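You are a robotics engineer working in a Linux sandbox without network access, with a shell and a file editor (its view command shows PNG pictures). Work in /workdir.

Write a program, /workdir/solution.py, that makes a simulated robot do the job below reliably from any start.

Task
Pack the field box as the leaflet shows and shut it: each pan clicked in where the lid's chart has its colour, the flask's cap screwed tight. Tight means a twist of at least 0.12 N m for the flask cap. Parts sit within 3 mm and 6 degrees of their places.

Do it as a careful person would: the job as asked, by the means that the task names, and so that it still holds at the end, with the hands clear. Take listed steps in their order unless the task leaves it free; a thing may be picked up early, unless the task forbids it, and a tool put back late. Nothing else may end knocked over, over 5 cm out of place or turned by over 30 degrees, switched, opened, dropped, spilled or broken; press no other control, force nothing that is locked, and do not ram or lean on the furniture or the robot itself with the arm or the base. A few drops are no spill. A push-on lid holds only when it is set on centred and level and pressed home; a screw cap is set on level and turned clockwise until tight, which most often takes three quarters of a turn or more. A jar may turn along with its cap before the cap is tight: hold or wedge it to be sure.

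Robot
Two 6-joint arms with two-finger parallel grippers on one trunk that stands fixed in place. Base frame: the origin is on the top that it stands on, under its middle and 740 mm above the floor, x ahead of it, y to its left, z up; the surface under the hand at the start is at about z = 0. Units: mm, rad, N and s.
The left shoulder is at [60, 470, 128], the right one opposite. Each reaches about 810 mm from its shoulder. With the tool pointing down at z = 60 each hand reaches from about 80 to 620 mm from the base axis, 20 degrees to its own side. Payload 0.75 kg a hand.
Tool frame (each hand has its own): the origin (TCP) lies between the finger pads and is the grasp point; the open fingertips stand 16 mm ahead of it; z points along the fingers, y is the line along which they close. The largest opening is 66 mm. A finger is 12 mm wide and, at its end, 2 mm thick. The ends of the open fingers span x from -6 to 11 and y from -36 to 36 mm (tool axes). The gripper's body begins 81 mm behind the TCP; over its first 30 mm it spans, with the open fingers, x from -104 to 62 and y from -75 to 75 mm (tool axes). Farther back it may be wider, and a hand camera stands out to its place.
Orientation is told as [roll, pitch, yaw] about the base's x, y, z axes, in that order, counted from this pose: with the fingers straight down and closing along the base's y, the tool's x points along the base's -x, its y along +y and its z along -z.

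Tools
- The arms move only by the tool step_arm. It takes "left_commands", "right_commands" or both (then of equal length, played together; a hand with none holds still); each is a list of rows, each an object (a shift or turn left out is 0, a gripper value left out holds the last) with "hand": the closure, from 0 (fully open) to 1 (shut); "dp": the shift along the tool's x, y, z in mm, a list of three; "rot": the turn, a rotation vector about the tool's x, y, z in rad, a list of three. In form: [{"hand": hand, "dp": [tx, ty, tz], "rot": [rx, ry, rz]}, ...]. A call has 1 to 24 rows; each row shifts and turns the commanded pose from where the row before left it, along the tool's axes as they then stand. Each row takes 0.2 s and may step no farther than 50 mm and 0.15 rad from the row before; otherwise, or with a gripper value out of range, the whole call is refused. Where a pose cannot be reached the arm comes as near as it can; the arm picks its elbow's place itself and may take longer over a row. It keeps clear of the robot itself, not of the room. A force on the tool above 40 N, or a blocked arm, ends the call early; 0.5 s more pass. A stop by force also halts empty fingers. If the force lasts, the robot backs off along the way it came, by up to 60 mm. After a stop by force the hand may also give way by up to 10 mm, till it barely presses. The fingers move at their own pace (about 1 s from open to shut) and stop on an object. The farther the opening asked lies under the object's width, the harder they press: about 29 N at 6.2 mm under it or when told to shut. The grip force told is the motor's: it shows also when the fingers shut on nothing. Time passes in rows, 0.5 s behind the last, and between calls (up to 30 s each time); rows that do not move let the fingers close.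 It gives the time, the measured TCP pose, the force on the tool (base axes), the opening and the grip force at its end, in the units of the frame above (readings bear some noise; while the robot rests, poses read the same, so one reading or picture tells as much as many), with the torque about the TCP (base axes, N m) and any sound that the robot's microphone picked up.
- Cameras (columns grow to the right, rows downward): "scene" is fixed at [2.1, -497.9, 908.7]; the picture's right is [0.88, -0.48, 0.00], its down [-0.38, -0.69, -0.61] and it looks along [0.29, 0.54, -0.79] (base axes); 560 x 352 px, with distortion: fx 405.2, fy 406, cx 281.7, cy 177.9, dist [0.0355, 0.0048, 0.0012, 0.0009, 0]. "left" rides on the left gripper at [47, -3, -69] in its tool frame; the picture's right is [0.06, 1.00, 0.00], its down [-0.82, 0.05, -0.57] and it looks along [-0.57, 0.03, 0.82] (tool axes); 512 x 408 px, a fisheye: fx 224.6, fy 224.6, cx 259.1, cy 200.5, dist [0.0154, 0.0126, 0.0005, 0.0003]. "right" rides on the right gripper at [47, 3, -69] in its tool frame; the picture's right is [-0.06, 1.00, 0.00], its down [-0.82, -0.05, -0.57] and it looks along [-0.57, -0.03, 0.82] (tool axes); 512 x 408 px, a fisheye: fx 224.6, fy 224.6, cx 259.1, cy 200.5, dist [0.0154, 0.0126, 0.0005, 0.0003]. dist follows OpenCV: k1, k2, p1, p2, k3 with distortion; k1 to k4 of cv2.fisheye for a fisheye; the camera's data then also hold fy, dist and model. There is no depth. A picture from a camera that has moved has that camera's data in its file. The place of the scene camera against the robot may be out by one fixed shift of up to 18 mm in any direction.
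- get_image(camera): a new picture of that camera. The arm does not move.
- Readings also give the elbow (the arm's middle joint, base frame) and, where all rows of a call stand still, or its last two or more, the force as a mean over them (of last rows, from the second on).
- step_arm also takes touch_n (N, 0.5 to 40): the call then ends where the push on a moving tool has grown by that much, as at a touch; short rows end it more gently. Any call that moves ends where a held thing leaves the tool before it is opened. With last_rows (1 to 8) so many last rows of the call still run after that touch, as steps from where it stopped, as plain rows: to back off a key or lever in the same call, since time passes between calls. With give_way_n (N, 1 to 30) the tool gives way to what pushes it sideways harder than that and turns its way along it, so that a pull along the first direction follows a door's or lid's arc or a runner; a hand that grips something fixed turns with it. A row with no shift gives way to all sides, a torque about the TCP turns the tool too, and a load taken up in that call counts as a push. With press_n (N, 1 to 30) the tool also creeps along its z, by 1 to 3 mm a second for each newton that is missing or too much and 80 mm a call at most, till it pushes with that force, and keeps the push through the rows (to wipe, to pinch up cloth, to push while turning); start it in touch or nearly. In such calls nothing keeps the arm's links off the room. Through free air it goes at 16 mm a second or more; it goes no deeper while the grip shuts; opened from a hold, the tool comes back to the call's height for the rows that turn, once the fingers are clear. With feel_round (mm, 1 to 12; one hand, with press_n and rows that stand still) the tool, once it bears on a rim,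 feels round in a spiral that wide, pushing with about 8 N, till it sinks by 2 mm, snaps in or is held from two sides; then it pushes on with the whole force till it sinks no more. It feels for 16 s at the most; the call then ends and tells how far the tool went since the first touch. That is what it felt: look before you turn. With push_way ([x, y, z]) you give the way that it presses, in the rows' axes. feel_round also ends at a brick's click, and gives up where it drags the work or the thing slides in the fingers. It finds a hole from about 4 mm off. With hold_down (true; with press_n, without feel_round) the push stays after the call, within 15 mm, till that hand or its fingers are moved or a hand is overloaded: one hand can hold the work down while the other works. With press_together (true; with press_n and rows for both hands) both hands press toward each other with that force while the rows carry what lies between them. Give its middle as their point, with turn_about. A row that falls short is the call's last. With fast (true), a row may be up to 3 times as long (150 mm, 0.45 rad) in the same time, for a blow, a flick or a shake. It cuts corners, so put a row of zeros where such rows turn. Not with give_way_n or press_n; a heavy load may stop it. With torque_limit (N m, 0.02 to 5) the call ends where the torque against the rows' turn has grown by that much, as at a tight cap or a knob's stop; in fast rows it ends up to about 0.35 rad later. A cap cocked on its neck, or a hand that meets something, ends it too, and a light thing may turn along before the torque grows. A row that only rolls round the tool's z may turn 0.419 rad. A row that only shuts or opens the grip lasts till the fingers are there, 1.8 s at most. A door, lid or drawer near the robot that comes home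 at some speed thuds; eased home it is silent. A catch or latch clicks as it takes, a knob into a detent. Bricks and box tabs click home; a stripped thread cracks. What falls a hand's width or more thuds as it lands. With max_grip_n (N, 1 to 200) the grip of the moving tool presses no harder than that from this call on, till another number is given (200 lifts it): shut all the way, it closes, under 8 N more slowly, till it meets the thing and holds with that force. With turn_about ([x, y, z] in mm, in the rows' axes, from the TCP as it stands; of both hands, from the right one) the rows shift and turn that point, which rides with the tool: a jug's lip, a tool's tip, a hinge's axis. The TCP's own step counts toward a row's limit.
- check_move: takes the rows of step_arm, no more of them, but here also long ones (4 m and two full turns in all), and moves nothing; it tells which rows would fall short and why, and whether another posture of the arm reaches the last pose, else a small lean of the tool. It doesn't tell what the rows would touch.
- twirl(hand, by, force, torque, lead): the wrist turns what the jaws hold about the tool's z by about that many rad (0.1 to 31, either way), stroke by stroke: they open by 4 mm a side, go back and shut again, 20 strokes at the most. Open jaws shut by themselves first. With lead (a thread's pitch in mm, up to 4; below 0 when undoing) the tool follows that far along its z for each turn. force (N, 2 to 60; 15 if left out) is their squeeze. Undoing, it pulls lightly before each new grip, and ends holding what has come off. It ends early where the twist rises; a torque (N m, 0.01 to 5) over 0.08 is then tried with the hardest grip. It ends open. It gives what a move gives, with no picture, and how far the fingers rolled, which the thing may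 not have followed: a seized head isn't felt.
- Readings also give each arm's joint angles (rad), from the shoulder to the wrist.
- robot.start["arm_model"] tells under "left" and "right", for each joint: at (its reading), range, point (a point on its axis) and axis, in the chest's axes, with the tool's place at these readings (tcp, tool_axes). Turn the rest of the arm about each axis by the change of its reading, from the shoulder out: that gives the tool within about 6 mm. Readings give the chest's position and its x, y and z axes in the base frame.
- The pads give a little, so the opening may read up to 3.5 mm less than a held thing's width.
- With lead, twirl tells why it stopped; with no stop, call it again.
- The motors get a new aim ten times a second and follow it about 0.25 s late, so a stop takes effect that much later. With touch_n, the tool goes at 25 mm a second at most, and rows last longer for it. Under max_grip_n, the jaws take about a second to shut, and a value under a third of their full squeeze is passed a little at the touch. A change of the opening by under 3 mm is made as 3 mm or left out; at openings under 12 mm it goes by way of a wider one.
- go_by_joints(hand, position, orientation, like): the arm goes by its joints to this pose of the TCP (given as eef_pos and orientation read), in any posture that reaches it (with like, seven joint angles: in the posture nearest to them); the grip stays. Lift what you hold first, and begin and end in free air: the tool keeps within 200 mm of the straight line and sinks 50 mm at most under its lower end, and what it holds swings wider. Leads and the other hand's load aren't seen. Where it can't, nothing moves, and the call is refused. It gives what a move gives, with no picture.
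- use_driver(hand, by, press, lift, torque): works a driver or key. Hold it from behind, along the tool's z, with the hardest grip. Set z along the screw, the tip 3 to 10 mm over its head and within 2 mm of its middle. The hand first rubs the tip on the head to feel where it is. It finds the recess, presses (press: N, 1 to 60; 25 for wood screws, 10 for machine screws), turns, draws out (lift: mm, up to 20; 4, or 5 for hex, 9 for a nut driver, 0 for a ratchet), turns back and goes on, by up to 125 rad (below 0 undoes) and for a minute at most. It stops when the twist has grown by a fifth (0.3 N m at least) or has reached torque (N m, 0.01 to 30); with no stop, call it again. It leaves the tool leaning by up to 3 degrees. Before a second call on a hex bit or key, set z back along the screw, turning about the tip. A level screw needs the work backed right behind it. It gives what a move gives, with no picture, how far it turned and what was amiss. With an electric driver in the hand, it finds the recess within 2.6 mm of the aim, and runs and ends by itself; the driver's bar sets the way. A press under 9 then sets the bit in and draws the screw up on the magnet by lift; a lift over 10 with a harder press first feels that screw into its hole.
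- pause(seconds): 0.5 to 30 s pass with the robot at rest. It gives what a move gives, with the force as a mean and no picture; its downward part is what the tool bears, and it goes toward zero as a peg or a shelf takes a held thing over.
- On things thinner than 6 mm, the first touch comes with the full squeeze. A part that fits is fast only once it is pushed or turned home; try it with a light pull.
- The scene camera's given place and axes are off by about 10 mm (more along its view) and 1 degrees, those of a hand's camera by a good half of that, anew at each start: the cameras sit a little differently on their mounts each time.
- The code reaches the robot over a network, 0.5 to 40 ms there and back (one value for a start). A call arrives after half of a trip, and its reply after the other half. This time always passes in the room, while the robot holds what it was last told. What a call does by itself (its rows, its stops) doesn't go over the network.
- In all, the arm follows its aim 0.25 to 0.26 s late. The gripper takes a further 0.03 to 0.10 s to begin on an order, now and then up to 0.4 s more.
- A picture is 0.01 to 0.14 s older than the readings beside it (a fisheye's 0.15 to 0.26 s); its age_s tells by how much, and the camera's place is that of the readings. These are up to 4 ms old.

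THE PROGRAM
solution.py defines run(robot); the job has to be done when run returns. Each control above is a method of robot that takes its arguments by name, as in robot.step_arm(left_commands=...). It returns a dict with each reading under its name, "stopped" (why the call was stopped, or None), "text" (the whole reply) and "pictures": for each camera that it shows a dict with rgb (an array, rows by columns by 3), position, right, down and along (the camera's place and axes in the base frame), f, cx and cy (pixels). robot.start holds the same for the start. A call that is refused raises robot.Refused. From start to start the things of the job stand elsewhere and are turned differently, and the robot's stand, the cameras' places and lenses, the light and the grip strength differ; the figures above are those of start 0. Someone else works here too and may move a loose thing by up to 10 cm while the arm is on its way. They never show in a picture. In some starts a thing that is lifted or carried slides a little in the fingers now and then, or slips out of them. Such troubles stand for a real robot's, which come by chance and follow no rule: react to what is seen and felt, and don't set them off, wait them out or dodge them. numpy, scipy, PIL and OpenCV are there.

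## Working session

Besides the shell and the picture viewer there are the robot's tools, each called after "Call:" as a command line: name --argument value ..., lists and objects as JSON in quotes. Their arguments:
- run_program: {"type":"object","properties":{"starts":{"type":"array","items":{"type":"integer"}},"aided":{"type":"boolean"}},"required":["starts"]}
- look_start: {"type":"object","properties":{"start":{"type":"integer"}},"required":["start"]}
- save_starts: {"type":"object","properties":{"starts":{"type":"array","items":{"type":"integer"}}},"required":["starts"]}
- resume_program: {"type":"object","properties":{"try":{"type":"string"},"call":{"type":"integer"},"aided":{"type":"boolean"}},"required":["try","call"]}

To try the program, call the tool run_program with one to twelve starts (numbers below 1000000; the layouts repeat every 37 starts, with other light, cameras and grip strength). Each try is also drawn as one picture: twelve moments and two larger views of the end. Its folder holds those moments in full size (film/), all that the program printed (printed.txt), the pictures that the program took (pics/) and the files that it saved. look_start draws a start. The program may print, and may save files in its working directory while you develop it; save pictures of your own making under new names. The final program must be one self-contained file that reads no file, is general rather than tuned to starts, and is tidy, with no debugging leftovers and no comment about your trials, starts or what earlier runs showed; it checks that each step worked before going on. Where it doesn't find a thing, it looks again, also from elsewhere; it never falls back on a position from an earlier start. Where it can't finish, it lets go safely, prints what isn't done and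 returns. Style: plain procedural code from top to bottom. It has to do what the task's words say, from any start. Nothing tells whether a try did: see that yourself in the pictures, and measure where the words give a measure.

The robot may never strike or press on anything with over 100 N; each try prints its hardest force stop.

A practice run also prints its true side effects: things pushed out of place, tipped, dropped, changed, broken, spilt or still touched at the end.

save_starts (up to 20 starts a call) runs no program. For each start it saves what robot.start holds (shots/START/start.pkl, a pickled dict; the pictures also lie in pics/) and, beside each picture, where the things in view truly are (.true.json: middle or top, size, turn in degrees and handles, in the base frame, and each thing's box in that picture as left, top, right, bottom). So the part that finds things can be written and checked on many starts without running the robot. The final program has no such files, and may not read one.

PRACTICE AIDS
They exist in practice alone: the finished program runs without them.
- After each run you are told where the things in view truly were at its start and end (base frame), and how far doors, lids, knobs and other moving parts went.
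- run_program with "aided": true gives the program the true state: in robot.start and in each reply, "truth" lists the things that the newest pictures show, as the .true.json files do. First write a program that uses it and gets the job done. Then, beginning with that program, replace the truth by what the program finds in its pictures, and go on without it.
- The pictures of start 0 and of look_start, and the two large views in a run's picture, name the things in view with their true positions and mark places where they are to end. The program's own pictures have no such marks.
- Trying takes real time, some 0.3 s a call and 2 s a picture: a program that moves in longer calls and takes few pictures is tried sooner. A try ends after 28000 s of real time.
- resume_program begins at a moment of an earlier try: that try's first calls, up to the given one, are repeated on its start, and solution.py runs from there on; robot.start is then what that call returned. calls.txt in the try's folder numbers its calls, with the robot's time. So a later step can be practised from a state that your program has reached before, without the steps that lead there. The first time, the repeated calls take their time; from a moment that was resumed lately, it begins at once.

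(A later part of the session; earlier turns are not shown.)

```bash
cd /workdir && cat src/h_job.py src/e_survey.py
```

```text
# ----------------------------------------------------------------- the job

def regroup():
    """After a trouble: takes the hands out of tight places, and lays down what they hold."""
    for hand in HANDS:
        held = W[hand]["held"]
        if not held and opening_of(hand) > 5:
            set_fingers(hand, opening_of(hand) + 8 * (W["reply"][hand + "_gripper_force"] > 3))
        if tips(hand)[2, 3] < 40:
            back_off(hand, 15, obstacles(["table", "floor"]))
        if held:
            lay_down(hand, itertools.islice(free_spots(held[0]), 400))


def attempt(what, action, tries):
    """Repeats an action until it has worked, and sorts things out after each trouble."""
    troubled = False
    for _ in range(tries):
        try:
            if troubled:
                regroup()
                troubled = False
            if action():
                return True
        except Trouble as trouble:
            print("%s: %s" % (what, trouble))
            note("TROUBLE", what, trouble)  #dev
            troubled = True
    with contextlib.suppress(Trouble):
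        regroup()
    return False


def move_part(name):
    """Takes a part one step nearer to its seat. Returns whether it sits there."""
    if place_of(name) is None:
        search_for(name)
    hand, index, spot = plan_move(name)
    try:
        if not grasp(hand, name, grips_of(name)[index]):
            return False
        if spot is not None:
            lay_down(hand, itertools.chain([spot], itertools.islice(free_spots(name), 160)))
            return False
        return put_in(hand)
    except Trouble:
        W["failed"][name, hand, index] = W["failed"].get((name, hand, index), 0) + 1.5
        raise


def begin(robot):
    W.clear()
    W.update(robot=robot, reply=robot.start, state=np.zeros(21),
             spread=np.diag(np.r_[ARM_SPREAD, ARM_SPREAD, 1, 1, 1] ** 2), lid=None, trays=[], rests=None,
             seats={name: part["seat"] for name, part in PARTS.items()},
             boxed={}, loose={}, hints={}, wrong={}, fallen=set(), failed={}, sounds=[])
    for hand in HANDS:
        W[hand] = {"aim": read_pose(hand, robot.start), "sag": np.zeros(6), "play": PLAY, "shy": 0,
                   "held": None, "across": 0}


def pack(name):
    """Puts a part into its place, unless it is there. Returns whether it is."""
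    return name in W["boxed"] or attempt(name, lambda: move_part(name), 10)


def look_over():
    """Checks that the parts which merely lie in their places are still there."""
    hand = nearest_hand(apply(box_pose(), [60, 0, 0])[:2])
    set_fingers(hand, OPEN_WIDTH)
    view, box = view_box(hand, 40, -30)
    for name in [name for name in W["boxed"] if name not in PANS + ["cap"]]:
        check_seat(name, view, box, 3.0)
    return True


def pack_box():
    """The leaflet's steps. Returns those that are not done."""
    undone = []
    names = W["chart"] + ["flask", "cap", "sponge", "tube", "brush", "eraser", "insert"]
    for name in names:
        note("=====", name)  #dev
        if name != "cap":
            pack(name)
        elif "flask" in W["boxed"]:
            W["seats"]["cap"] = raised(W["boxed"]["flask"], CAP_ON)
            if not (pack(name) and attempt(name, screw_cap, 3)):
                undone.append("screwing the cap tight")
    note("=====", "lid")  #dev
    packed = list(W["boxed"])
    attempt("box", look_over, 2)
    undone += ["packing the " + name for name in names if not (name in packed and pack(name))]
    if undone or not attempt("lid", shut_lid, 3) or W["lid"] > 0:
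        undone.append("shutting the lid")
    return undone


def run(robot):
    begin(robot)
    undone = pack_box() if attempt("looking round", survey, 3) else ["the whole job"]
    for hand in HANDS:
        with contextlib.suppress(Trouble):
            park(hand)
    print("Not done: " + ", ".join(undone) if undone else "The box is packed and shut.")


# ------------------------------------------------------------ looking round

SIDE = {"left": 1, "right": -1}
HIGH = 210.0


def down_at(x, y, z, yaw=0.0):
    return pose(rot_z(yaw) @ DOWN, (x, y, z))


def park(hand):
    """Takes a hand out of the other's way."""
    if SIDE[hand] * tips(hand)[1, 3] < 350 or tips(hand)[2, 3] < 150:
        travel(hand, down_at(260, SIDE[hand] * 420, HIGH))


def nearest_hand(place):
    return min(HANDS, key=lambda hand: norm(place - SHOULDER[hand][:2]))


def call_on(hand):
    park(HANDS[1 - HANDS.index(hand)])


def look_from(hand, x, y, z=HIGH, turn=0.0):
    """A picture from above a point, or from as near to there as the arm can get, with the wrist turned."""
    call_on(hand)
    points, solids = carried_points(hand), obstacles()
    for share, more in itertools.product((0, 0.15, 0.3, 0.5), (0, 0.5, -0.5, 1, -1)):
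        toward = np.array([x + share * (260 - x), y + share * (SIDE[hand] * 100 - y)]) - SHOULDER[hand][:2]
        place = SHOULDER[hand][:2] + unit(toward) * np.clip(norm(toward), 230, np.sqrt(585 ** 2 - (z + 88) ** 2))
        T = down_at(*place, z, np.arctan2(toward[1], toward[0]) + turn + more)
        if within_reach(hand, T) and clearances(hand, [joints_for(hand, T)], points, solids)[0] > 0:
            break
    travel(hand, T)
    return look(hand)


def spot_parts(view, names, seen):
    """Adds the parts that a picture shows better than those before it to `seen`."""
    plan = map_of(view, camera_in(view)[:3, 3], 220, 16)
    for name in names:
        if seen.get(name, (0,))[0] < 0.9:
            seen[name] = max(seen.get(name, (0.6, None)), find_part(view, plan, name), key=first)


def search_for(name):
    """Looks for a part from above: first where it was last known to be, then all over the table."""
    hint, seen = W["hints"].get(name), {}
    places = [np.array([x, y]) for y in (330, -330, 150, -130, 20, 480, -480) for x in (190, 370)]
    if hint is not None:
        places = [hint] + sorted(places, key=lambda place: norm(place - hint))
    for place, turn in itertools.product(places, (0.9, -0.9)):
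        spot_parts(look_from(nearest_hand(place), *place, HIGH, turn), [name], seen)
        if seen[name][0] > 0.75:
            break
    note("search", name, seen[name][0], None if seen[name][1] is None else to_vector(seen[name][1]) * DEG, truth(name))  #dev
    if seen[name][1] is None:
        W["wrong"].pop(name, None)
        raise Trouble("the %s was not found" % name)
    W["loose"][name] = seen[name][1]


def read_chart(views):
    """The pan for each socket as the lid's chart has it, or None while a patch has not been seen.

    Each picture comes with the lid's pose in its camera's frame.
    """
    scores = np.zeros((len(CHART), len(PANS)))
    for view, lid in views:
        for k, middle in enumerate(CHART):
            patch = grid(-9, 9, -12, 12, spacing=3) + middle
            paper = grid(21, 23, -12, 12, spacing=3) * [np.copysign(1, -middle[0]), 1, 1] + middle
            colours = [sample(balanced(view), project(view["lens"], apply(lid, points)))
                       [in_sight(view, np.eye(4), apply(lid, points))] for points in (patch, paper)]
            if len(colours[0]) > 30 and len(colours[1]) > 8:
                rgb = np.median(colours[0], 0) / np.median(colours[1], 0)
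                scores[k] = np.maximum(scores[k], [likeness(rgb, 1, PARTS[name]["colour"]) for name in PANS])
    sockets, pans = linear_sum_assignment(-scores)
    note("chart", scores[sockets, pans], pans)  #dev
    return [PANS[k] for k in pans] if scores[sockets, pans].min() > 0.3 else None


def locate_box(hand):
    """Searches for the box from above, all round the table's middle. Returns the picture and its pose."""
    places = [(250, 30), (180, 90), (320, 100), (200, -40)]
    for x, y in [W["state"][18:20]] * (W["lid"] is not None) + places:
        view = look_from(hand, x, y)
        lid, W["lid"] = W["lid"], LID_OPEN
        box = find_box(view, (x, y), np.radians(np.arange(0, 360, 2.5)))
        if box is not None:
            return view, box
        W["lid"] = lid
    raise Trouble("the box was not found")


def view_box(hand, u, v, turn=0.0):
    """Looks at the box from above a point of it. Returns the picture and the box's pose in it."""
    view = look_from(hand, *apply(box_pose(), [u, v, 0])[:2], 185, turn)
    box = find_box(view)
    return locate_box(hand) if box is None else (view, box)


def survey():
    """Finds the box, the trays and the parts. Reads the order of the pans from the lid's chart."""
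    robot, views = W["robot"], {}
    for hand in HANDS:
        views[hand] = [look_from(hand, x, SIDE[hand] * 310, turn=SIDE[hand] * turn) for x, turn in ((200, 0.85), (360, 0.5))]
        find_mount(hand, [view_of(hand, robot.start["pictures"][hand], robot.start)] + views[hand])
    locate_box("left")
    pictures = []
    for u, v, turn in ((-70, -40, 0.9), (70, -40, -0.9), (0, -70, 0), (-50, -70, -1.4), (50, -70, 1.4),
                       (0, -20, 1.4), (0, -20, -1.4), (0, -40, 2.5), (0, -40, -2.5)):
        view, box = view_box("left", u, v, turn)
        pictures.append((view, inv(camera_in(view)) @ box @ inv(box_pose()) @ lid_pose(W["lid"])))
        W["chart"] = read_chart(pictures)
        if W["chart"] and len(pictures) > 1:
            break
    else:
        raise Trouble("the lid's chart could not be read")
    W["seats"].update(zip(W["chart"], PAN_SOCKETS))
    for u in (70, -70):
        view_box("right", u, -30)
    W["trays"] = [T for score, T in (max(map(search_tray, views[hand]), key=first) for hand in HANDS) if score > 0.1]
    seen = {}
    for view in views["left"] + views["right"]:
        spot_parts(view, PARTS, seen)
    W["loose"] = {name: T for name, (_, T) in seen.items() if T is not None}
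    note("survey", W["state"], {k: (round(float(q), 2), None if T is None else T[:3, 3]) for k, (q, T) in seen.items()})  #dev
    for name in PARTS:
        if name not in W["loose"]:
            with contextlib.suppress(Trouble):
                search_for(name)
    W["rests"] = W["loose"].get("brush")
    return True
```

```bash
cd /workdir && sed -n 98,190p src/a_parts.py; cat src/d_motion.py
```

```text
    grips=[(0, 0, 32, 0), (1, 0, 22, 3), (1, 9, 22, 7), (1, -9, 22, 7)],
    askew=[(1, place, 22, 10, skew) for place in (6, -6) for skew in (0.4, -0.4)],
    hold=6.0, squeeze=200, seat=None, entry=3.0, tolerances=[1.6]) for name, colour in PAINTS.items()}
PANS = list(PARTS)
PARTS.update({
    "flask": dict(
        size=(42, 42, 27), turns=4, colour=(-152, (0.25, 0.6), (0.2, 9)), pattern=blob(42, 42, gap=5), level=13,
        body=rounded_block(41.5, 41.5, 18, 2), edges=ring(0, 0, 27, 12.5, 24), grips=[(0, 0, 42, 0), (1, 0, 42, 0)],
        hold=7.5, squeeze=200, seat=flat(104.5, 42.3, 0, FLOOR), entry=6.5),
    "cap": dict(
        size=(36, 36, 11), turns=12, colour=BLACK, pattern=blob(30, 30, gap=6), level=8,
        body=np.vstack([ring(0, 0, z, 17.85, 48)[:, :3] for z in (0, 11)]), grips=[(0, 0, 36, 0)],
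        hold=3.5, squeeze=200, seat=None, entry=8.5, tolerances=[4]),
    "sponge": dict(
        size=(36, 28, 22), turns=2, colour=(45, (0.3, 1), (0.3, 9)), pattern=blob(36, 28, gap=6), level=13,
        body=rounded_block(35.3, 27.3, 22.5, 3), grips=[(0, 0, 36, 0), (1, 0, 28, 0)],
        hold=9.0, squeeze=8, seat=flat(104.25, -12.3, 0, FLOOR), entry=5.0),
    "tube": dict(
        size=(72, 22, 16), turns=1, colour=(-147, (0.1, 0.5), (0.15, 0.65)), level=11,
        pattern=(grid(7, 12, -5, 5), np.vstack([grid(-26, 1, -7, 7), grid(17, 22, -5, 5)])),
        trim=[(WHITE, (grid(-25, 2, -6, 6), np.vstack([grid(7, 12, -5, 5), grid(26, 34, -3, 3)]))),
              (BLACK, (grid(26, 34, -3, 3), np.vstack([grid(-25, 2, -6, 6), grid(25, 35, 9, 14), grid(25, 35, -14, -9)])))],
        repeats=[(0.6, -5, 0.25), (0.6, 5, -0.25)], badge=(grid(25, 33, -2, 2, 14.5, 14.5), BLACK),
        grips=[(1, 0, 18, 0), (1, 12, 16, 1), (1, 29, 11, 4)],
        askew=[(1, 9, 17, 7 + 2 * skew ** 2, skew) for skew in (0.5, -0.5, 0.8, -0.8, 1, -1)],
        hold=2.5, squeeze=5, seat=flat(56.05, 26.6, PI / 2, FLOOR), entry=6.5, tolerances=[1.2, 1.5, 2.2]),
    "brush": dict(
        size=(135, 11, 11), turns=1, colour=(1, (0.35, 1), (0.2, 9)), pattern=blob(104, 10, -15.5), level=14,
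        body=rod([(-67.5, 3.3), (-65.5, 5.3), (33, 5.45), (35, 4)], 5.5),
        edges=along((35, -2.5, 10.5), (35, 2.5, 10.5), 4), repeats=[(-32.5, 0, PI)],
        badge=(grid(38, 46, -2.5, 2.5, 8, 8), (47, (0.3, 1), (0.1, 9))),
        grips=[(1, 0, 11, 0), (1, -50, 11, 1), (1, 12, 11, 0.3)],
        hold=1.5, squeeze=200, seat=flat(-45.4, -52.4, 0, 10), entry=6.0, tolerances=[1.2, 1.5, 2.2]),
    "eraser": dict(
        size=(40, 18, 16), turns=2, colour=(4, (0.18, 0.45), (0.4, 9)), pattern=blob(40, 18, gap=5), level=10,
        body=rounded_block(40, 18, 16, 1.5), grips=[(0, 0, 40, 0), (1, 0, 18, 0)],
        hold=7.0, squeeze=15, seat=flat(85, -54.3, 0, FLOOR), entry=5.0),
    "insert": dict(
        size=(162, 52, 11), turns=2, colour=None, pattern=(lines(WELL_RIMS), lines(WELL_WALLS)), level=11,
        ridges=sides((-63, 25, 11), (63, 25, 11), 14), edges=WELL_ENDS,
        repeats=[(44, 0, 0), (-44, 0, 0)], badge=(grid(-60, 60, -18, 18, 5, 5, 6), WHITE),
        grips=[(1, 0, 52, 0), (1, 22, 52, 0.5), (1, -22, 52, 0.5)],
        hold=3.0, squeeze=200, seat=flat(-46.2, 14.6, 0, FLOOR + 13), entry=14.0),
})


def solid(name, T, x0, x1, y0, y1, z0, z1):
    low, high = np.array([x0, y0, z0], float), np.array([x1, y1, z1], float)
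    return name, T @ pose(t=(low + high) / 2), (high - low) / 2


def part_solids(name, T, grown=0.0):
    x, y, z = np.array(PARTS[name]["size"]) / [2, 2, 1] + grown
    if name == "flask":
        return [solid(name, T, -x, x, -y, y, 0, z - 9), solid(name, T, -14, 14, -14, 14, 0, z)]
    return [solid(name, T, -x, x, -y, y, 0, z)]


def lid_pose(angle):
    """The lid's frame: on the hinge, with y and z as the box has them when it is shut."""
    return box_pose() @ pose(rot_x(-angle), (0, 74.5, 13))


def lid_solids():
    T = lid_pose(W["lid"])
    return [solid("lid", T, *block) for block in (
        (-133, 133, -147, 0, 28, 31), (-133, 133, -148, -144, 0, 31), (-133, 133, -4, -1, 0, 31),
        (-133, -130, -147, 0, 0, 31), (130, 133, -147, 0, 0, 31), (-20, 20, -155, -147, 2, 14))]


def place_of(name):
    """Where a part was last seen. Parts in the box are kept in the box's frame."""
    return box_pose() @ W["boxed"][name] if name in W["boxed"] else W["loose"].get(name)


def mark_missing(name, near):
    """Notes that a part is no longer where it was, and where to look for it first."""
    W["loose"].pop(name, None)
    W["boxed"].pop(name, None)
    W["hints"][name] = np.array(near[:2])


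def same_way_round(name, T, like):
    """Of the poses in which a part looks the same, the one turned most like another."""
    turns = PARTS[name]["turns"]
    return min((T @ flat(0, 0, 2 * PI * k / turns) for k in range(turns)),
               key=lambda X: abs(wrap(yaw_of(X) - yaw_of(like))))


def levelled(T):
    return flat(*T[:2, 3], yaw_of(T), T[2, 3])




# ------------------------------------------------------------------ moving

# About how far each soft joint trails its command, and how far it yields to a torque of 1 N m.
PLAY = np.array([3.5, 11, 8, 3, 3, 1.5]) * 1e-3
YIELD = np.array([13, 2.1, 2.4, 25, 15, 25]) * 1e-3
MOST_SAG, SHOULDER_SAG = 0.07, 0.019


def opening_of(hand):
    return W["reply"][hand + "_width"]


def force_on(hand):
    return np.array(W["reply"].get(hand + "_mean force") or W["reply"][hand + "_wrist_force"])


def holding(hand, q):
    """Where the joints have to be aimed to stay at these angles under the arm's weight."""
    return q + W[hand]["sag"] - [0, SHOULDER_SAG * np.sin(q[1] + CRANK), 0, 0, 0, 0]


def step(hand, rows, **options):
    """Plays rows on one hand, notes the sounds, and returns why the call stopped early, if it did."""
    try:
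        W["reply"] = W["robot"].step_arm(**{hand + "_commands": rows}, **options)
    except W["robot"].Refused as refusal:
        raise Trouble("a move of the %s arm was refused: %s" % (hand, refusal))
    lines = W["reply"]["text"].splitlines()
    heard = [line for line in lines if line.startswith("heard")]
    W["sounds"] += heard
    stopped = W["reply"]["stopped"] or next((line for line in lines if "short by" in line), None)
    if heard or stopped: note("step", heard, stopped)  #dev
    if stopped:
        W[hand]["aim"] = forward(SHOULDER[hand], holding(hand, read_joints(hand, W["reply"])))
        W[hand]["shy"] = min(6, W[hand]["shy"] + ("robot's body" in stopped))
    return stopped


def check_hold(hand):
    held = W[hand]["held"]
    if held and ("left the tool" in (W["reply"]["stopped"] or "") or opening_of(hand) < W[hand]["across"] / 2):
        W[hand]["held"] = None
        W["fallen"].add(held[0])
        mark_missing(held[0], tips(hand)[:3, 3])
        raise Trouble("the %s slipped out of the fingers" % held[0])


def aimed_joints(hand):
    return backward(SHOULDER[hand], W[hand]["aim"]) + offsets(hand)


def command(hand, angles, stride=45, rest=1, **options):
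    """Aims the joints at a list of angles in turn. Returns why the arm stopped early, if it did."""
    moves, aim = [], W[hand]["aim"]
    for q in angles:
        here, aim = aim, forward(SHOULDER[hand], q - offsets(hand))
        move = to_vector(TIP @ inv(here) @ aim @ inv(TIP))
        count = int(max(norm(move[:3]) / stride, norm(move[3:]) / 0.145)) + 1
        moves += [np.r_[turned(move[3:] * i / count).T @ move[:3], move[3:]] / count for i in range(count)]
    moves += [np.zeros(6)] * rest
    for batch in (moves[k:k + 24] for k in range(0, len(moves), 24)):
        stopped = step(hand, [{"dp": move[:3].tolist(), "rot": move[3:].tolist()} for move in batch], **options)
        if not stopped:
            W[hand]["aim"] = functools.reduce(np.matmul, map(from_vector, batch), W[hand]["aim"] @ inv(TIP)) @ TIP
        check_hold(hand)
        if stopped:
            return stopped
    return None


def move_through(hand, angles, learn=(0.4, 0.25), **options):
    """Takes the joints through a list of angles, with the lead that their sag and their play need.

    Both are learnt anew, by these shares, from where the joints come to rest.
    """
    sag, play, start = W[hand]["sag"], W[hand]["play"], joints(hand)
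    ways = np.clip(wrap(np.diff([start, *angles], axis=0)) / 0.001, -1, 1)
    for k in range(1, len(ways)):
        ways[k] = np.where(ways[k] == 0, ways[k - 1], ways[k])
    stopped = command(hand, [holding(hand, q) for q in angles] + ways * play, **options)
    if learn and not stopped:
        lack, went = wrap(angles[-1] - joints(hand)), wrap(joints(hand) - start)
        lack = np.where((abs(went) > 0.002) | (abs(lack) > 0.002), lack, 0)
        W[hand]["sag"] = np.clip(sag + learn[0] * lack, -MOST_SAG, MOST_SAG)
        W[hand]["play"] = np.clip(play + learn[1] * lack * ways[-1], 0.6 * PLAY, 1.7 * PLAY)
    return stopped


def move_to(hand, goal, **options):
    """Takes the fingertips straight to a pose nearby."""
    here = tips(hand)
    shift, turn = goal[:3, 3] - here[:3, 3], turn_of(goal[:3, :3] @ here[:3, :3].T)
    shares = np.linspace(0, 1, int(max(norm(shift) / 25, norm(turn) / 0.14)) + 2)[1:]
    return move_through(hand, [joints_for(hand, pose(turned(s * turn) @ here[:3, :3], here[:3, 3] + s * shift))
                               for s in shares], **options)


def miss_of(T, goal, point):
    return np.r_[apply(T, point) - apply(goal, point), turn_of(T[:3, :3] @ goal[:3, :3].T)]


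def slopes_at(hand, point):
    """How a point of the hand shifts, and the hand turns, with each joint."""
    q = joints(hand)
    return np.stack([miss_of(pose_at(hand, q + d), tips(hand), point) / 1e-5 for d in np.eye(6) * 1e-5], 1)


def nudge(hand, goal, point=(0, 0, 0), **options):
    """A small step that brings a point of the hand to its place at the goal pose.

    It is made with the joints that have least play, as long as the hand hardly tilts by that.
    """
    scales = np.array([0.2, 0.2, 0.8, 0.015, 0.015, 0.008])
    miss, slopes = miss_of(tips(hand), goal, point) / scales, slopes_at(hand, point) / scales[:, None]
    for used in ([3, 4, 5], [0, 3, 4, 5], [1, 3, 4, 5], [0, 1, 3, 4, 5]):
        change = np.zeros(6)
        change[used] = np.linalg.lstsq(slopes[:, used], -miss, rcond=None)[0]
        if abs(miss + slopes @ change).max() < 0.8 and abs(change).max() < 0.03:
            return move_through(hand, [joints(hand) + change], **options)
    return move_to(hand, goal, **options)


def settle(hand, goal, tolerance, point=(0, 0, 0), tries=6, headroom=1.0, dip=np.inf):
    """Nudges the hand until the point is within a sideways tolerance of its goal, or a little above it.

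    A point that has sunk by more than `dip` is not drawn up again.
    """
    for left in range(tries, -1, -1):
        miss = miss_of(tips(hand), goal, point)
        note("  settle", miss * [1, 1, 1, 57.3, 57.3, 57.3], W[hand]["sag"][:3] * 1e3, W[hand]["play"][:3] * 1e3)  #dev
        there = (norm(miss[:2]) < tolerance and abs(miss[2] - headroom) < max(1, tolerance) + headroom
                 and norm(miss[3:]) < 0.012 + 0.01 * tolerance)
        if there or miss[2] < -dip or not left or nudge(hand, goal, point):
            return


def bear(hand, force, point, stance):
    """Moves the aim so that a point of the hand, which rests on something, pushes down that much more.

    The joints that would twist the hand are steered back to the angles of `stance`.
    """
    torques = -slopes_at(hand, point)[2] * force / 1000
    drift = (joints(hand) - stance) * [1, 0, 0, 1, 0, 1]
    return command(hand, [aimed_joints(hand) + YIELD * torques - 0.8 * drift], stride=4, rest=2)


def lower(hand, goal, point=(0, 0, 0), limit=5.0):
    """Goes down to a pose until the hand is there or rests on something. Returns how far above it ends."""
    learnt, idle = {key: W[hand][key] for key in ("sag", "play")}, force_on(hand)[2]
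    for _ in range(12):
        height = miss_of(tips(hand), goal, point)[2]
        if height < 0.3 or force_on(hand)[2] - idle > limit:
            break
        stopped = nudge(hand, raised(goal, max(-0.7, height - 5)), point, rest=2)
        note("  lower", miss_of(tips(hand), goal, point) * DEG, force_on(hand))  #dev
        if stopped:
            break
    W[hand].update(learnt)
    return miss_of(tips(hand), goal, point)[2]


def relax(hand):
    """Takes the push off the hand where it stands."""
    command(hand, [holding(hand, joints(hand))])


def carried_points(hand):
    points, held = hand_points(opening_of(hand)), W[hand]["held"]
    if held:
        points = np.vstack([points, apply(held[1], part_points(held[0]))])
    return points


def back_off(hand, rise, solids):
    """Goes straight up, and then to where there is room."""
    above, points = raised(tips(hand), rise), carried_points(hand)
    gate = way_out(hand, above, points, solids, clearances(hand, [joints(hand)], points, solids)[0] - 1)[1]
    move_to(hand, above, rest=int(gate is None), learn=0)
    if gate is not None:
        move_to(hand, gate)


def path_to(hand, goal):
    return find_path(hand, joints(hand), joints_for(hand, goal), carried_points(hand), obstacles())


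def travel(hand, goal, short=0):
    """Takes the fingertips to a pose through free air, or stops so far short of it."""
    path = path_to(hand, goal)
    if path is None:
        raise Trouble("there is no free way for the %s arm" % hand)
    while path and norm((pose_at(hand, path[-1]) - goal)[:3, 3]) < short:
        path.pop()
    if path:
        stopped = move_through(hand, path, learn=(0.8, 0))
        if stopped or norm((tips(hand) - pose_at(hand, path[-1]))[:3, 3]) > 25:
            W[hand]["sag"] = np.zeros(6)
            W[hand]["aim"] = read_pose(hand, W["reply"])
            raise Trouble("the %s arm did not get where it should: %s" % (hand, stopped))


def set_fingers(hand, opening, **options):
    step(hand, [{"hand": float(np.clip(1 - opening / OPEN_WIDTH, 0, 1))}], **options)
```

```bash
cd /workdir && cat src/g_close.py; cat dev.py plancheck.py ed.py sm.sh lg.sh devlog.py
```

```text
# ---------------------------------------------------- the cap and the lid

TWIST, TURN_STEP, ROUND_CAP = 0.18, np.radians(10), 53


def cap_grip(yaw, lean):
    """The pose of the fingertips in the cap's frame."""
    height = PARTS["cap"]["hold"] + 4 * abs(np.sin(lean))
    return pose(rot_z(yaw) @ DOWN @ rot_y(lean), (0, 0, height)) @ pose(t=(-PAD_MIDDLE, 0, 0))


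def plan_strokes():
    """The hand, its lean and its yaws for the longest clockwise stroke on the cap that is clear of the lid."""
    def free(yaw):
        P = cap @ cap_grip(yaw, lean)
        return (within_reach(hand, raised(P, 15))
                and clearances(hand, [joints_for(hand, P)], hand_points(ROUND_CAP), solids)[0] > 2)

    cap, solids, best = place_of("cap"), round_part("cap"), (np.inf,)
    for lean, hand in itertools.product(np.radians([0, 10, -10, 20, -20, 30, -30]), HANDS):
        for is_free, yaws in itertools.groupby(np.arange(3 * PI, 0, -TURN_STEP), free):
            yaws = list(yaws)
            yaws = yaws[max(0, len(yaws) - 16) // 2:][:16]
            cost = 60 / len(yaws) + (lean / 0.25) ** 2
            if is_free and len(yaws) > 3 and cost < best[0]:
                cost += np.mean([way_in(hand, "cap", cap, cap_grip(yaw, lean), ROUND_CAP, solids)[0]
                                 for yaw in (yaws[0], yaws[len(yaws) // 2])])
                best = min(best, (cost, hand, lean, yaws), key=first)
    note("strokes", best[:3], np.degrees(best[3]) if best[0] < np.inf else None)  #dev
    if best[0] == np.inf:
        raise Trouble("no arm can turn the cap")
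    return best[1:]


def see_cap(hand):
    """The cap's pose on the flask as this arm sees it, turned as it is noted."""
    view, before = look(hand), W["state"][18:]
    box = find_box(view)
    if box is None or box_shift(before) > 15:
        raise Trouble("the box was lost from sight")
    cap = box @ W["boxed"]["cap"]
    T, share = fit_part(view, "cap", cap, [1.5, 1.5, 0.7, 0.01, 0.01, 0.001], (3, 2, 1))
    note("cap", share, to_vector(inv(cap) @ T) * DEG, W["state"][18:], truth("flask"))  #dev
    if share < 0.4:
        raise Trouble("the cap cannot be made out on the flask")
    W["boxed"]["cap"] = shifted(W["boxed"]["cap"], (inv(box) @ T - W["boxed"]["cap"])[:3, 3] * [1, 1, 0])
    return box @ W["boxed"]["cap"]


def turn_cap(hand, lean, yaws, twists):
    """One clockwise stroke with a light push. Notes the twists felt, and returns whether the cap is tight."""
    grip = cap_grip(yaws[0], lean)
    cap, yaw = tips(hand) @ inv(grip), yaws[0]
    cap = flat(*cap[:2, 3], yaw_of(cap), cap[2, 3])
    while yaw > yaws[-1] + 0.01:
        idle = np.clip(np.median(twists[:12]), 0, 0.15) if len(twists) > 5 else 0.05
        turn = TURN_STEP if not twists or twists[-1] < idle + 0.07 else TURN_STEP / 2
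        yaw -= turn
        sunk = PITCH * (yaws[0] - yaw) / (2 * PI)
        goal = raised(cap, -0.6 - sunk) @ cap_grip(yaw, lean)
        above = miss_of(tips(hand), goal, (4, 0, 0))[2] > 1.5 and force_on(hand)[2] < 5
        if move_to(hand, goal, learn=(0.4 * above, 0), rest=2):
            raise Trouble("the hand was stopped while it turned the cap")
        twists.append(W["reply"][hand + "_torque"][2])
        W["boxed"]["cap"][2, 3] = max(FLOOR + CAP_DOWN, W["boxed"]["cap"][2, 3] - PITCH * turn / (2 * PI))
        note("  turn", len(twists), np.degrees(yaw), twists[-1], force_on(hand), miss_of(tips(hand), cap @ cap_grip(yaw, lean), (4, 0, 0)) * DEG)  #dev
        if len(twists) > 1 and twists[-1] > idle + TWIST and twists[-2] > idle + TWIST / 3:
            return True
    return False


def screw_cap():
    """Screws the cap down, stroke by stroke, until the twist shows that it is tight."""
    hand, lean, yaws = plan_strokes()
    grip, twists = cap_grip(yaws[0], lean), []
    call_on(hand)
    set_fingers(hand, ROUND_CAP, max_grip_n=200)
    gate = way_in(hand, "cap", place_of("cap"), grip, ROUND_CAP, round_part("cap"))[1]
    travel(hand, gate)
    settle(hand, raised(see_cap(hand) @ grip, rise_of("cap")), 1.5)
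    while len(twists) < 130:
        cap = see_cap(hand)
        settle(hand, cap @ grip, 1.0, inv(grip)[:3, 3], 3, 0)
        set_fingers(hand, 0)
        note("closed", opening_of(hand))  #dev
        if abs(opening_of(hand) - 35) > 3:
            raise Trouble("the fingers did not close on the cap as they should")
        tight = turn_cap(hand, lean, yaws, twists)
        relax(hand)
        set_fingers(hand, ROUND_CAP)
        if tight:
            W["boxed"]["cap"][2, 3] = FLOOR + CAP_DOWN
            back_off(hand, rise_of("cap"), round_part("cap"))
            see_cap(hand)  #dev
            return True
        back = np.linspace(yaws[-1], yaws[0], len(yaws) * (3 if lean else 1))[1:]
        move_through(hand, [joints_for(hand, cap @ cap_grip(yaw, lean)) for yaw in back])
    raise Trouble("the cap does not get tight")


def on_lid(angle, u, yaw, lean, gap=2.0):
    """The pose of the shut fingertips on the outside of the lid, near its front edge."""
    point = apply(lid_pose(angle), [u, -130, LID_DEPTH + gap])
    return pose(rot_z(W["state"][20] + yaw) @ DOWN @ rot_y(lean), point) @ pose(t=(-4, 0, 0))


def plan_push():
    """The hand and its place and turn on the lid with which it can follow the lid all the way round."""
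    solids, best = obstacles(["lid", "table"]), (np.inf,)
    angles = np.radians([128, 108, 85, 60, 30, 0])
    for lean, u, hand, yaw in itertools.product(np.radians([0, 15, -15, 30, -30]), (0, 35, -35, 70, -70, 105, -105),
                                                HANDS, np.arange(8) * PI / 4):
        cost = (u / 50) ** 2 + (lean / 0.3) ** 2 + abs(np.sin(yaw))
        if cost < best[0]:
            poses = [on_lid(angle, u, yaw, lean) for angle in angles]
            if all(within_reach(hand, P) for P in poses + [raised(poses[0], 50)]):
                path = [joints_for(hand, P) for P in poses]
                room = min(*clearances(hand, path, hand_points(0), solids),
                           *clearances(hand, path[:1], hand_points(0), lid_solids()) + 8)
                cost += max(0, 25 - room) ** 2 / 60 + (max(0, stretch(hand, poses[0]) - 560) / 22) ** 2
                if room > 5 and abs(np.diff(path, axis=0)).max() < 1:
                    best = min(best, (cost, hand, (u, yaw, lean)), key=first)
    note("push", best)  #dev
    if best[0] == np.inf:
        raise Trouble("no arm can get behind the lid")
    return best[1:]


def push_lid():
    """Pushes the lid over from behind and follows it down. Returns the hand and its pose on the shut lid."""
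    view_box(plan_push()[0], 0, -20)
    hand, touch = plan_push()
    call_on(hand)
    set_fingers(hand, 0, max_grip_n=200)
    travel(hand, raised(on_lid(np.radians(128), *touch), 50))
    move_to(hand, on_lid(np.radians(128), *touch))
    move_through(hand, [joints_for(hand, on_lid(angle, *touch)) for angle in np.radians(np.arange(124, 7, -4))])
    return hand, on_lid(0, *touch, gap=0)


def shut_lid():
    """Shuts the lid and presses it home. Its height and its catch's click tell that it is shut."""
    since = len(W["sounds"])
    hand, top = push_lid()
    lower(hand, raised(top, -6), (4, 0, 0))
    if abs(miss_of(tips(hand), top, (4, 0, 0))[2]) < 5:
        press_home(hand, (4, 0, 0), 12 if snapped(since) else 38)
    height = miss_of(tips(hand), top, (4, 0, 0))[2]
    note("lid", height, W["sounds"][since:])  #dev
    move_to(hand, raised(tips(hand), 50), learn=0)
    if height < -5 and not snapped(since):
        raise Trouble("the lid was missed")
    W["lid"] = 0.0 if snapped(since) else np.radians(3)
    return True
import sys,pickle,glob,time,types
for f in sorted(glob.glob('src/[a-h]_*.py')): exec(compile(open(f).read(),f,'exec'))
from sheet import sheet,plot
np.set_printoptions(precision=2,suppress=True,linewidth=200)
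ld=lambda f:pickle.load(open(f,'rb'))
def lv(f):
    d=ld(f); v=view_of(d['hand'],d['pic'],d['r']); v['truth']=d.get('truth'); v['r']=d['r']; return v
def fresh(n):
    st=ld(f'shots/{n%37}/start.pkl'); W.clear()
    W.update(robot=types.SimpleNamespace(start=st),reply=st,state=np.zeros(21),spread=np.diag(np.r_[ARM_SPREAD,ARM_SPREAD,1,1,1]**2),left={"held":None,"shy":0},right={"held":None,"shy":0},lid=None,boxed={},loose={},trays=[],rests=None,hints={},wrong={},fallen=set(),failed={},sounds=[],seats={n:p["seat"] for n,p in PARTS.items()})
    return st
def draw(v,sets,k=2,gam=0.7):
    im=(255*(cv2.resize(v['rgb'],None,fx=k,fy=k,interpolation=cv2.INTER_CUBIC).clip(0,255)/255)**gam).astype(np.uint8)
    for i,P in enumerate(sets):
        for q in P: cv2.circle(im,tuple(int(a) for a in (q+.5)*k),globals().get("R",1),[(255,0,0),(0,255,0),(0,90,255),(255,255,0)][i%4],-1)
    return im
def note(*a): print(*a)
def lw(run,n,k=0):
    import glob as g
    dr=sorted(g.glob('runs/%03d_*'%run))[k]; d=ld(f'{dr}/V_{n}.pkl'); W.clear(); W.update(rests=None,hints={},wrong={},fallen=set()); W.update(d["W"]); W['reply']=d['r']; [W[h].setdefault('shy',0) for h in HANDS]
    v=view_of(d['hand'],d['pic'],d['r']); v['truth']=d.get('truth'); return v
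def px(v,T,marks): return project(v['lens'],apply(inv(camera_in(v))@T,marks[:,:3]))
def save(ims,out='tmp/o.png'):
    from PIL import Image
    Image.fromarray(np.hstack(ims) if isinstance(ims,list) else ims).save(out)
DEG=[1,1,1,57.3,57.3,57.3]
def truth(name): return None
exec(open('dev.py').read())
import json,glob
NAMES={'white gouache tube':'tube','water flask':'flask','pocket sponge':'sponge','pink eraser':'eraser','pocket brush':'brush','mixing insert':'insert'}
def setup(n):
    fresh(n); th={}
    for f in glob.glob(f'shots/{n}/pics/*.true.json'):
        for t in json.load(open(f))['things']: th[NAMES.get(t['name'],t['name'])]=t
    b=th.pop('field box'); W['state'][18:]=*b['centre'][:2],np.radians(b['yaw']); W['lid']=LID_OPEN
    for k,t in th.items():
        if k in PARTS: W['loose'][k]=flat(*t['centre'][:2],np.radians(t['yaw'])+(PI/2 if k in PANS or k=='tube' else 0),t['foot_top_z'][0])
    on=[T[:2,3] for k,T in W['loose'].items() if k in PANS+['tube','eraser'] and T[2,3]>2]
    c=(np.min(on,0)+np.max(on,0))/2; c[0]=np.max(on,0)[0]-84
    W['trays']=[flat(*c,0)]
    r=[W['loose'][k][:2,3] for k in ('flask','sponge','insert','brush') if k in W['loose']]
    W['trays'].append(flat(*(np.mean(r,0)+[-8,0]),0))
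    if 'sponge' in W['loose'] and 'flask' in W['loose']: W['loose']['cap']=flat(*(W['loose']['sponge']+W['loose']['flask'])[:2,3]/2,0,4)
    W['rests']=W['loose'].get('brush')
    W['seats'].update(zip(PANS,PAN_SOCKETS)); W['seats']['cap']=raised(W['seats']['flask'],CAP_ON)
LAST={}
def note(*a): LAST[a[0]]=a
if __name__=='__main__':
  for n in map(int,sys.argv[1:]):
    setup(n); out=[]; t0=time.time()
    for name in PANS+["flask","cap","sponge","tube","brush","eraser","insert"]:
        s=''
        if name in W['loose']:
          try:
            for i in range(3):
                h,index,spot=plan_move(name)
                s+='%s%.0f'%(h[0],LAST['plan'][2])
                if spot is None: break
                W['loose'][name]=spot; s+='>'
          except Trouble as e: s+='XX'
          del W['loose'][name]
        else: s='-'
        W['boxed'][name]=W['seats'][name]
        if name=='cap':
            try: h,lean,yaws=plan_strokes(); s+='[%s %.0f %d c%.0f]'%(h[0],np.degrees(lean),10*(len(yaws)-1),LAST['strokes'][1][0])
            except Trouble: s+='[XX]'
        out.append(s if name in PANS else name[:2]+':'+s)
    try: h,t=plan_push(); out.append('lid %s u%d y%.0f l%.0f c%.0f'%(h[0],t[0],np.degrees(t[1]),np.degrees(t[2]),LAST['push'][1][0]))
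    except Trouble: out.append('lid XX')
    print(n,'%4.0f'%np.degrees(W['state'][20]),' '.join(out),'%.0fs'%(time.time()-t0),flush=True)
def sub(f,a,b):
    f='src/'+f; s=open(f).read(); assert s.count(a)==1,(f,a,s.count(a)); open(f,'w').write(s.replace(a,b))
def cut(f,a,b,new):
    f='src/'+f; s=open(f).read(); i=s.index(a); j=s.index(b,i) if b else len(s); open(f,'w').write(s[:i]+new+s[j:])
# sh sm.sh RUN : short summary of every try of a run
for d in runs/$(printf %03d $1)_*; do echo "## $d"; awk '/=====/{if(n)printf "%s:%d ",n,$1-t; t=$1; n=$3} END{print ""}' $d/log.txt; grep -E "TROUBLE|search|strokes| lid |step.*(left the|force|thud|crack|short|block)" $d/log.txt | sed -e 's/array//g; s/np.float64//g; s/  */ /g' | cut -c1-150; grep " seen " $d/log.txt | sed -e 's/array//g; s/np.float64//g; s/  */ /g' | python3 -c "
import sys,re
for l in sys.stdin:
    m=re.search(r'(\d\.\d\d) (None|\(\(\[([^\]]*)\])',l)
    if not m: continue
    d=[float(x) for x in m.group(3).split(',')] if m.group(3) else [99,0,0]
    if float(m.group(1))<0.75 or abs(d[0])+abs(d[1])>16: print(l.strip()[:140])
"; done
# sh lg.sh RUN [from] [to] [full]
f=$(ls -d runs/$(printf %03d $1)_* | sed -n ${5:-1}p)/log.txt
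if [ -z "$4" ]; then P='settle|  box|  lower|  press| look |path|  turn|held|chart|survey'; else P='^$'; fi
awk -v a=${2:-0} -v b=${3:-99999} '$1>=a && $1<=b' $f | grep -Ev "$P" | sed -e 's/array//g; s/np.float64//g; s/  */ /g' | cut -c1-190


import pickle, time
LOG = open('log.txt', 'w')
np.set_printoptions(precision=2, suppress=True, linewidth=220)
def note(*a):
    print('%6.1f' % W['reply']['time'], *[('%.2f' % x if isinstance(x, float) else x) for x in a], file=LOG, flush=True)
def dump(name):
    pickle.dump({k: v for k, v in W.items() if k != 'robot'}, open(name + '.pkl', 'wb'))
_look = look
def look(hand):
    r = W["robot"].get_image(camera=hand); p = r["pictures"][hand]
    v = view_of(hand, p, W["reply"]); n = W['n'] = W.get('n', -1) + 1
    v['truth'] = W['truth'] = r.get('truth')
    keep = {k: x for k, x in W.items() if k not in ('robot', 'reply', 'views')}
    pickle.dump({'pic': p, 'r': {k: x for k, x in W['reply'].items() if k != 'pictures'}, 'truth': r.get('truth'), 'hand': hand, 'W': keep}, open('V_%d.pkl' % n, 'wb'))
    note('look', n, hand, tips(hand)[:3, 3])
    return v
def truth(name):
    for t in W.get('truth') or []:
        if name in t['name']:
            b = [x for x in W['truth'] if x['name'] == 'field box']
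            c = apply(inv(flat(*b[0]['centre'][:2], np.radians(b[0]['yaw']))), t['centre']) if b else None
            return t['centre'], t['yaw'], t['tilt'], t['foot_top_z'], c
DEG = [1, 1, 1, 57.3, 57.3, 57.3]
_command = command
MOT = open('motion.pkl', 'wb')
def command(hand, angles, **o):
    import sys
    f = sys._getframe(1); who = []
    while f and len(who) < 5: who.append(f.f_code.co_name); f = f.f_back
    rec = dict(hand=hand, q0=read_joints(hand, W['reply']), a0=backward(SHOULDER[hand], W[hand]['aim']), aims=np.array(angles) - offsets(hand), t0=W['reply']['time'], sag=W[hand]['sag'], play=W[hand]['play'], who=who, o=o, held=W[hand]['held'] and W[hand]['held'][0])
    try:
        return _command(hand, angles, **o)
    finally:
        rec.update(q1=read_joints(hand, W['reply']), t1=W['reply']['time'], force=force_on(hand), torque=W['reply'][hand + '_torque'], stopped=W['reply']['stopped'])
        pickle.dump(rec, MOT); MOT.flush()
```

```bash
cd /workdir && sed -n 92,100p src/a_parts.py && python3 - <<'E'
import glob,collections,re
D=collections.defaultdict(list)
for f in sorted(glob.glob('runs/04[0-5]_*/log.txt')):
    name=None
    for l in open(f):
        w=l.split()
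        if len(w)>2 and w[1]=='=====': name=w[2]
        if len(w)>3 and w[1]=='closed':
            D[name if name in('flask','cap','sponge','tube','brush','eraser','insert') else 'pan'].append(float(w[2]))
for k,v in D.items(): print(k,sorted(collections.Counter(round(x*2)/2 for x in v).items()))
E
```

```text
# hold: the height of the fingertips above its bottom.  squeeze: the grip force.
# seat: its place in the box.  entry: how far above its seat it meets the box.
# tolerances: how far off its seat it may be let go, at the first look and after each correction.
PARTS = {name + " pan": dict(
    size=(32, 22, 13), turns=2, colour=colour, pattern=blob(29, 19), level=13,
    body=grid(-14.65, 14.65, -9.63, 9.63, 13, 13, 99),
    grips=[(0, 0, 32, 0), (1, 0, 22, 3), (1, 9, 22, 7), (1, -9, 22, 7)],
    askew=[(1, place, 22, 10, skew) for place in (6, -6) for skew in (0.4, -0.4)],
    hold=6.0, squeeze=200, seat=None, entry=3.0, tolerances=[1.6]) for name, colour in PAINTS.items()}
pan [(17.0, 1), (18.0, 1), (20.5, 1), (21.0, 9), (21.5, 1), (24.5, 1), (30.5, 1), (31.0, 163)]
flask [(40.5, 4), (41.0, 10)]
cap [(35.0, 4), (35.5, 8), (36.0, 2)]
sponge [(21.5, 2), (23.0, 2), (23.5, 4), (24.0, 5), (27.5, 1)]
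tube [(16.0, 1), (16.5, 7), (17.0, 3), (17.5, 1), (18.0, 1)]
brush [(9.5, 17)]
eraser [(38.0, 9), (38.5, 5)]
insert [(51.0, 6), (51.5, 10)]
```

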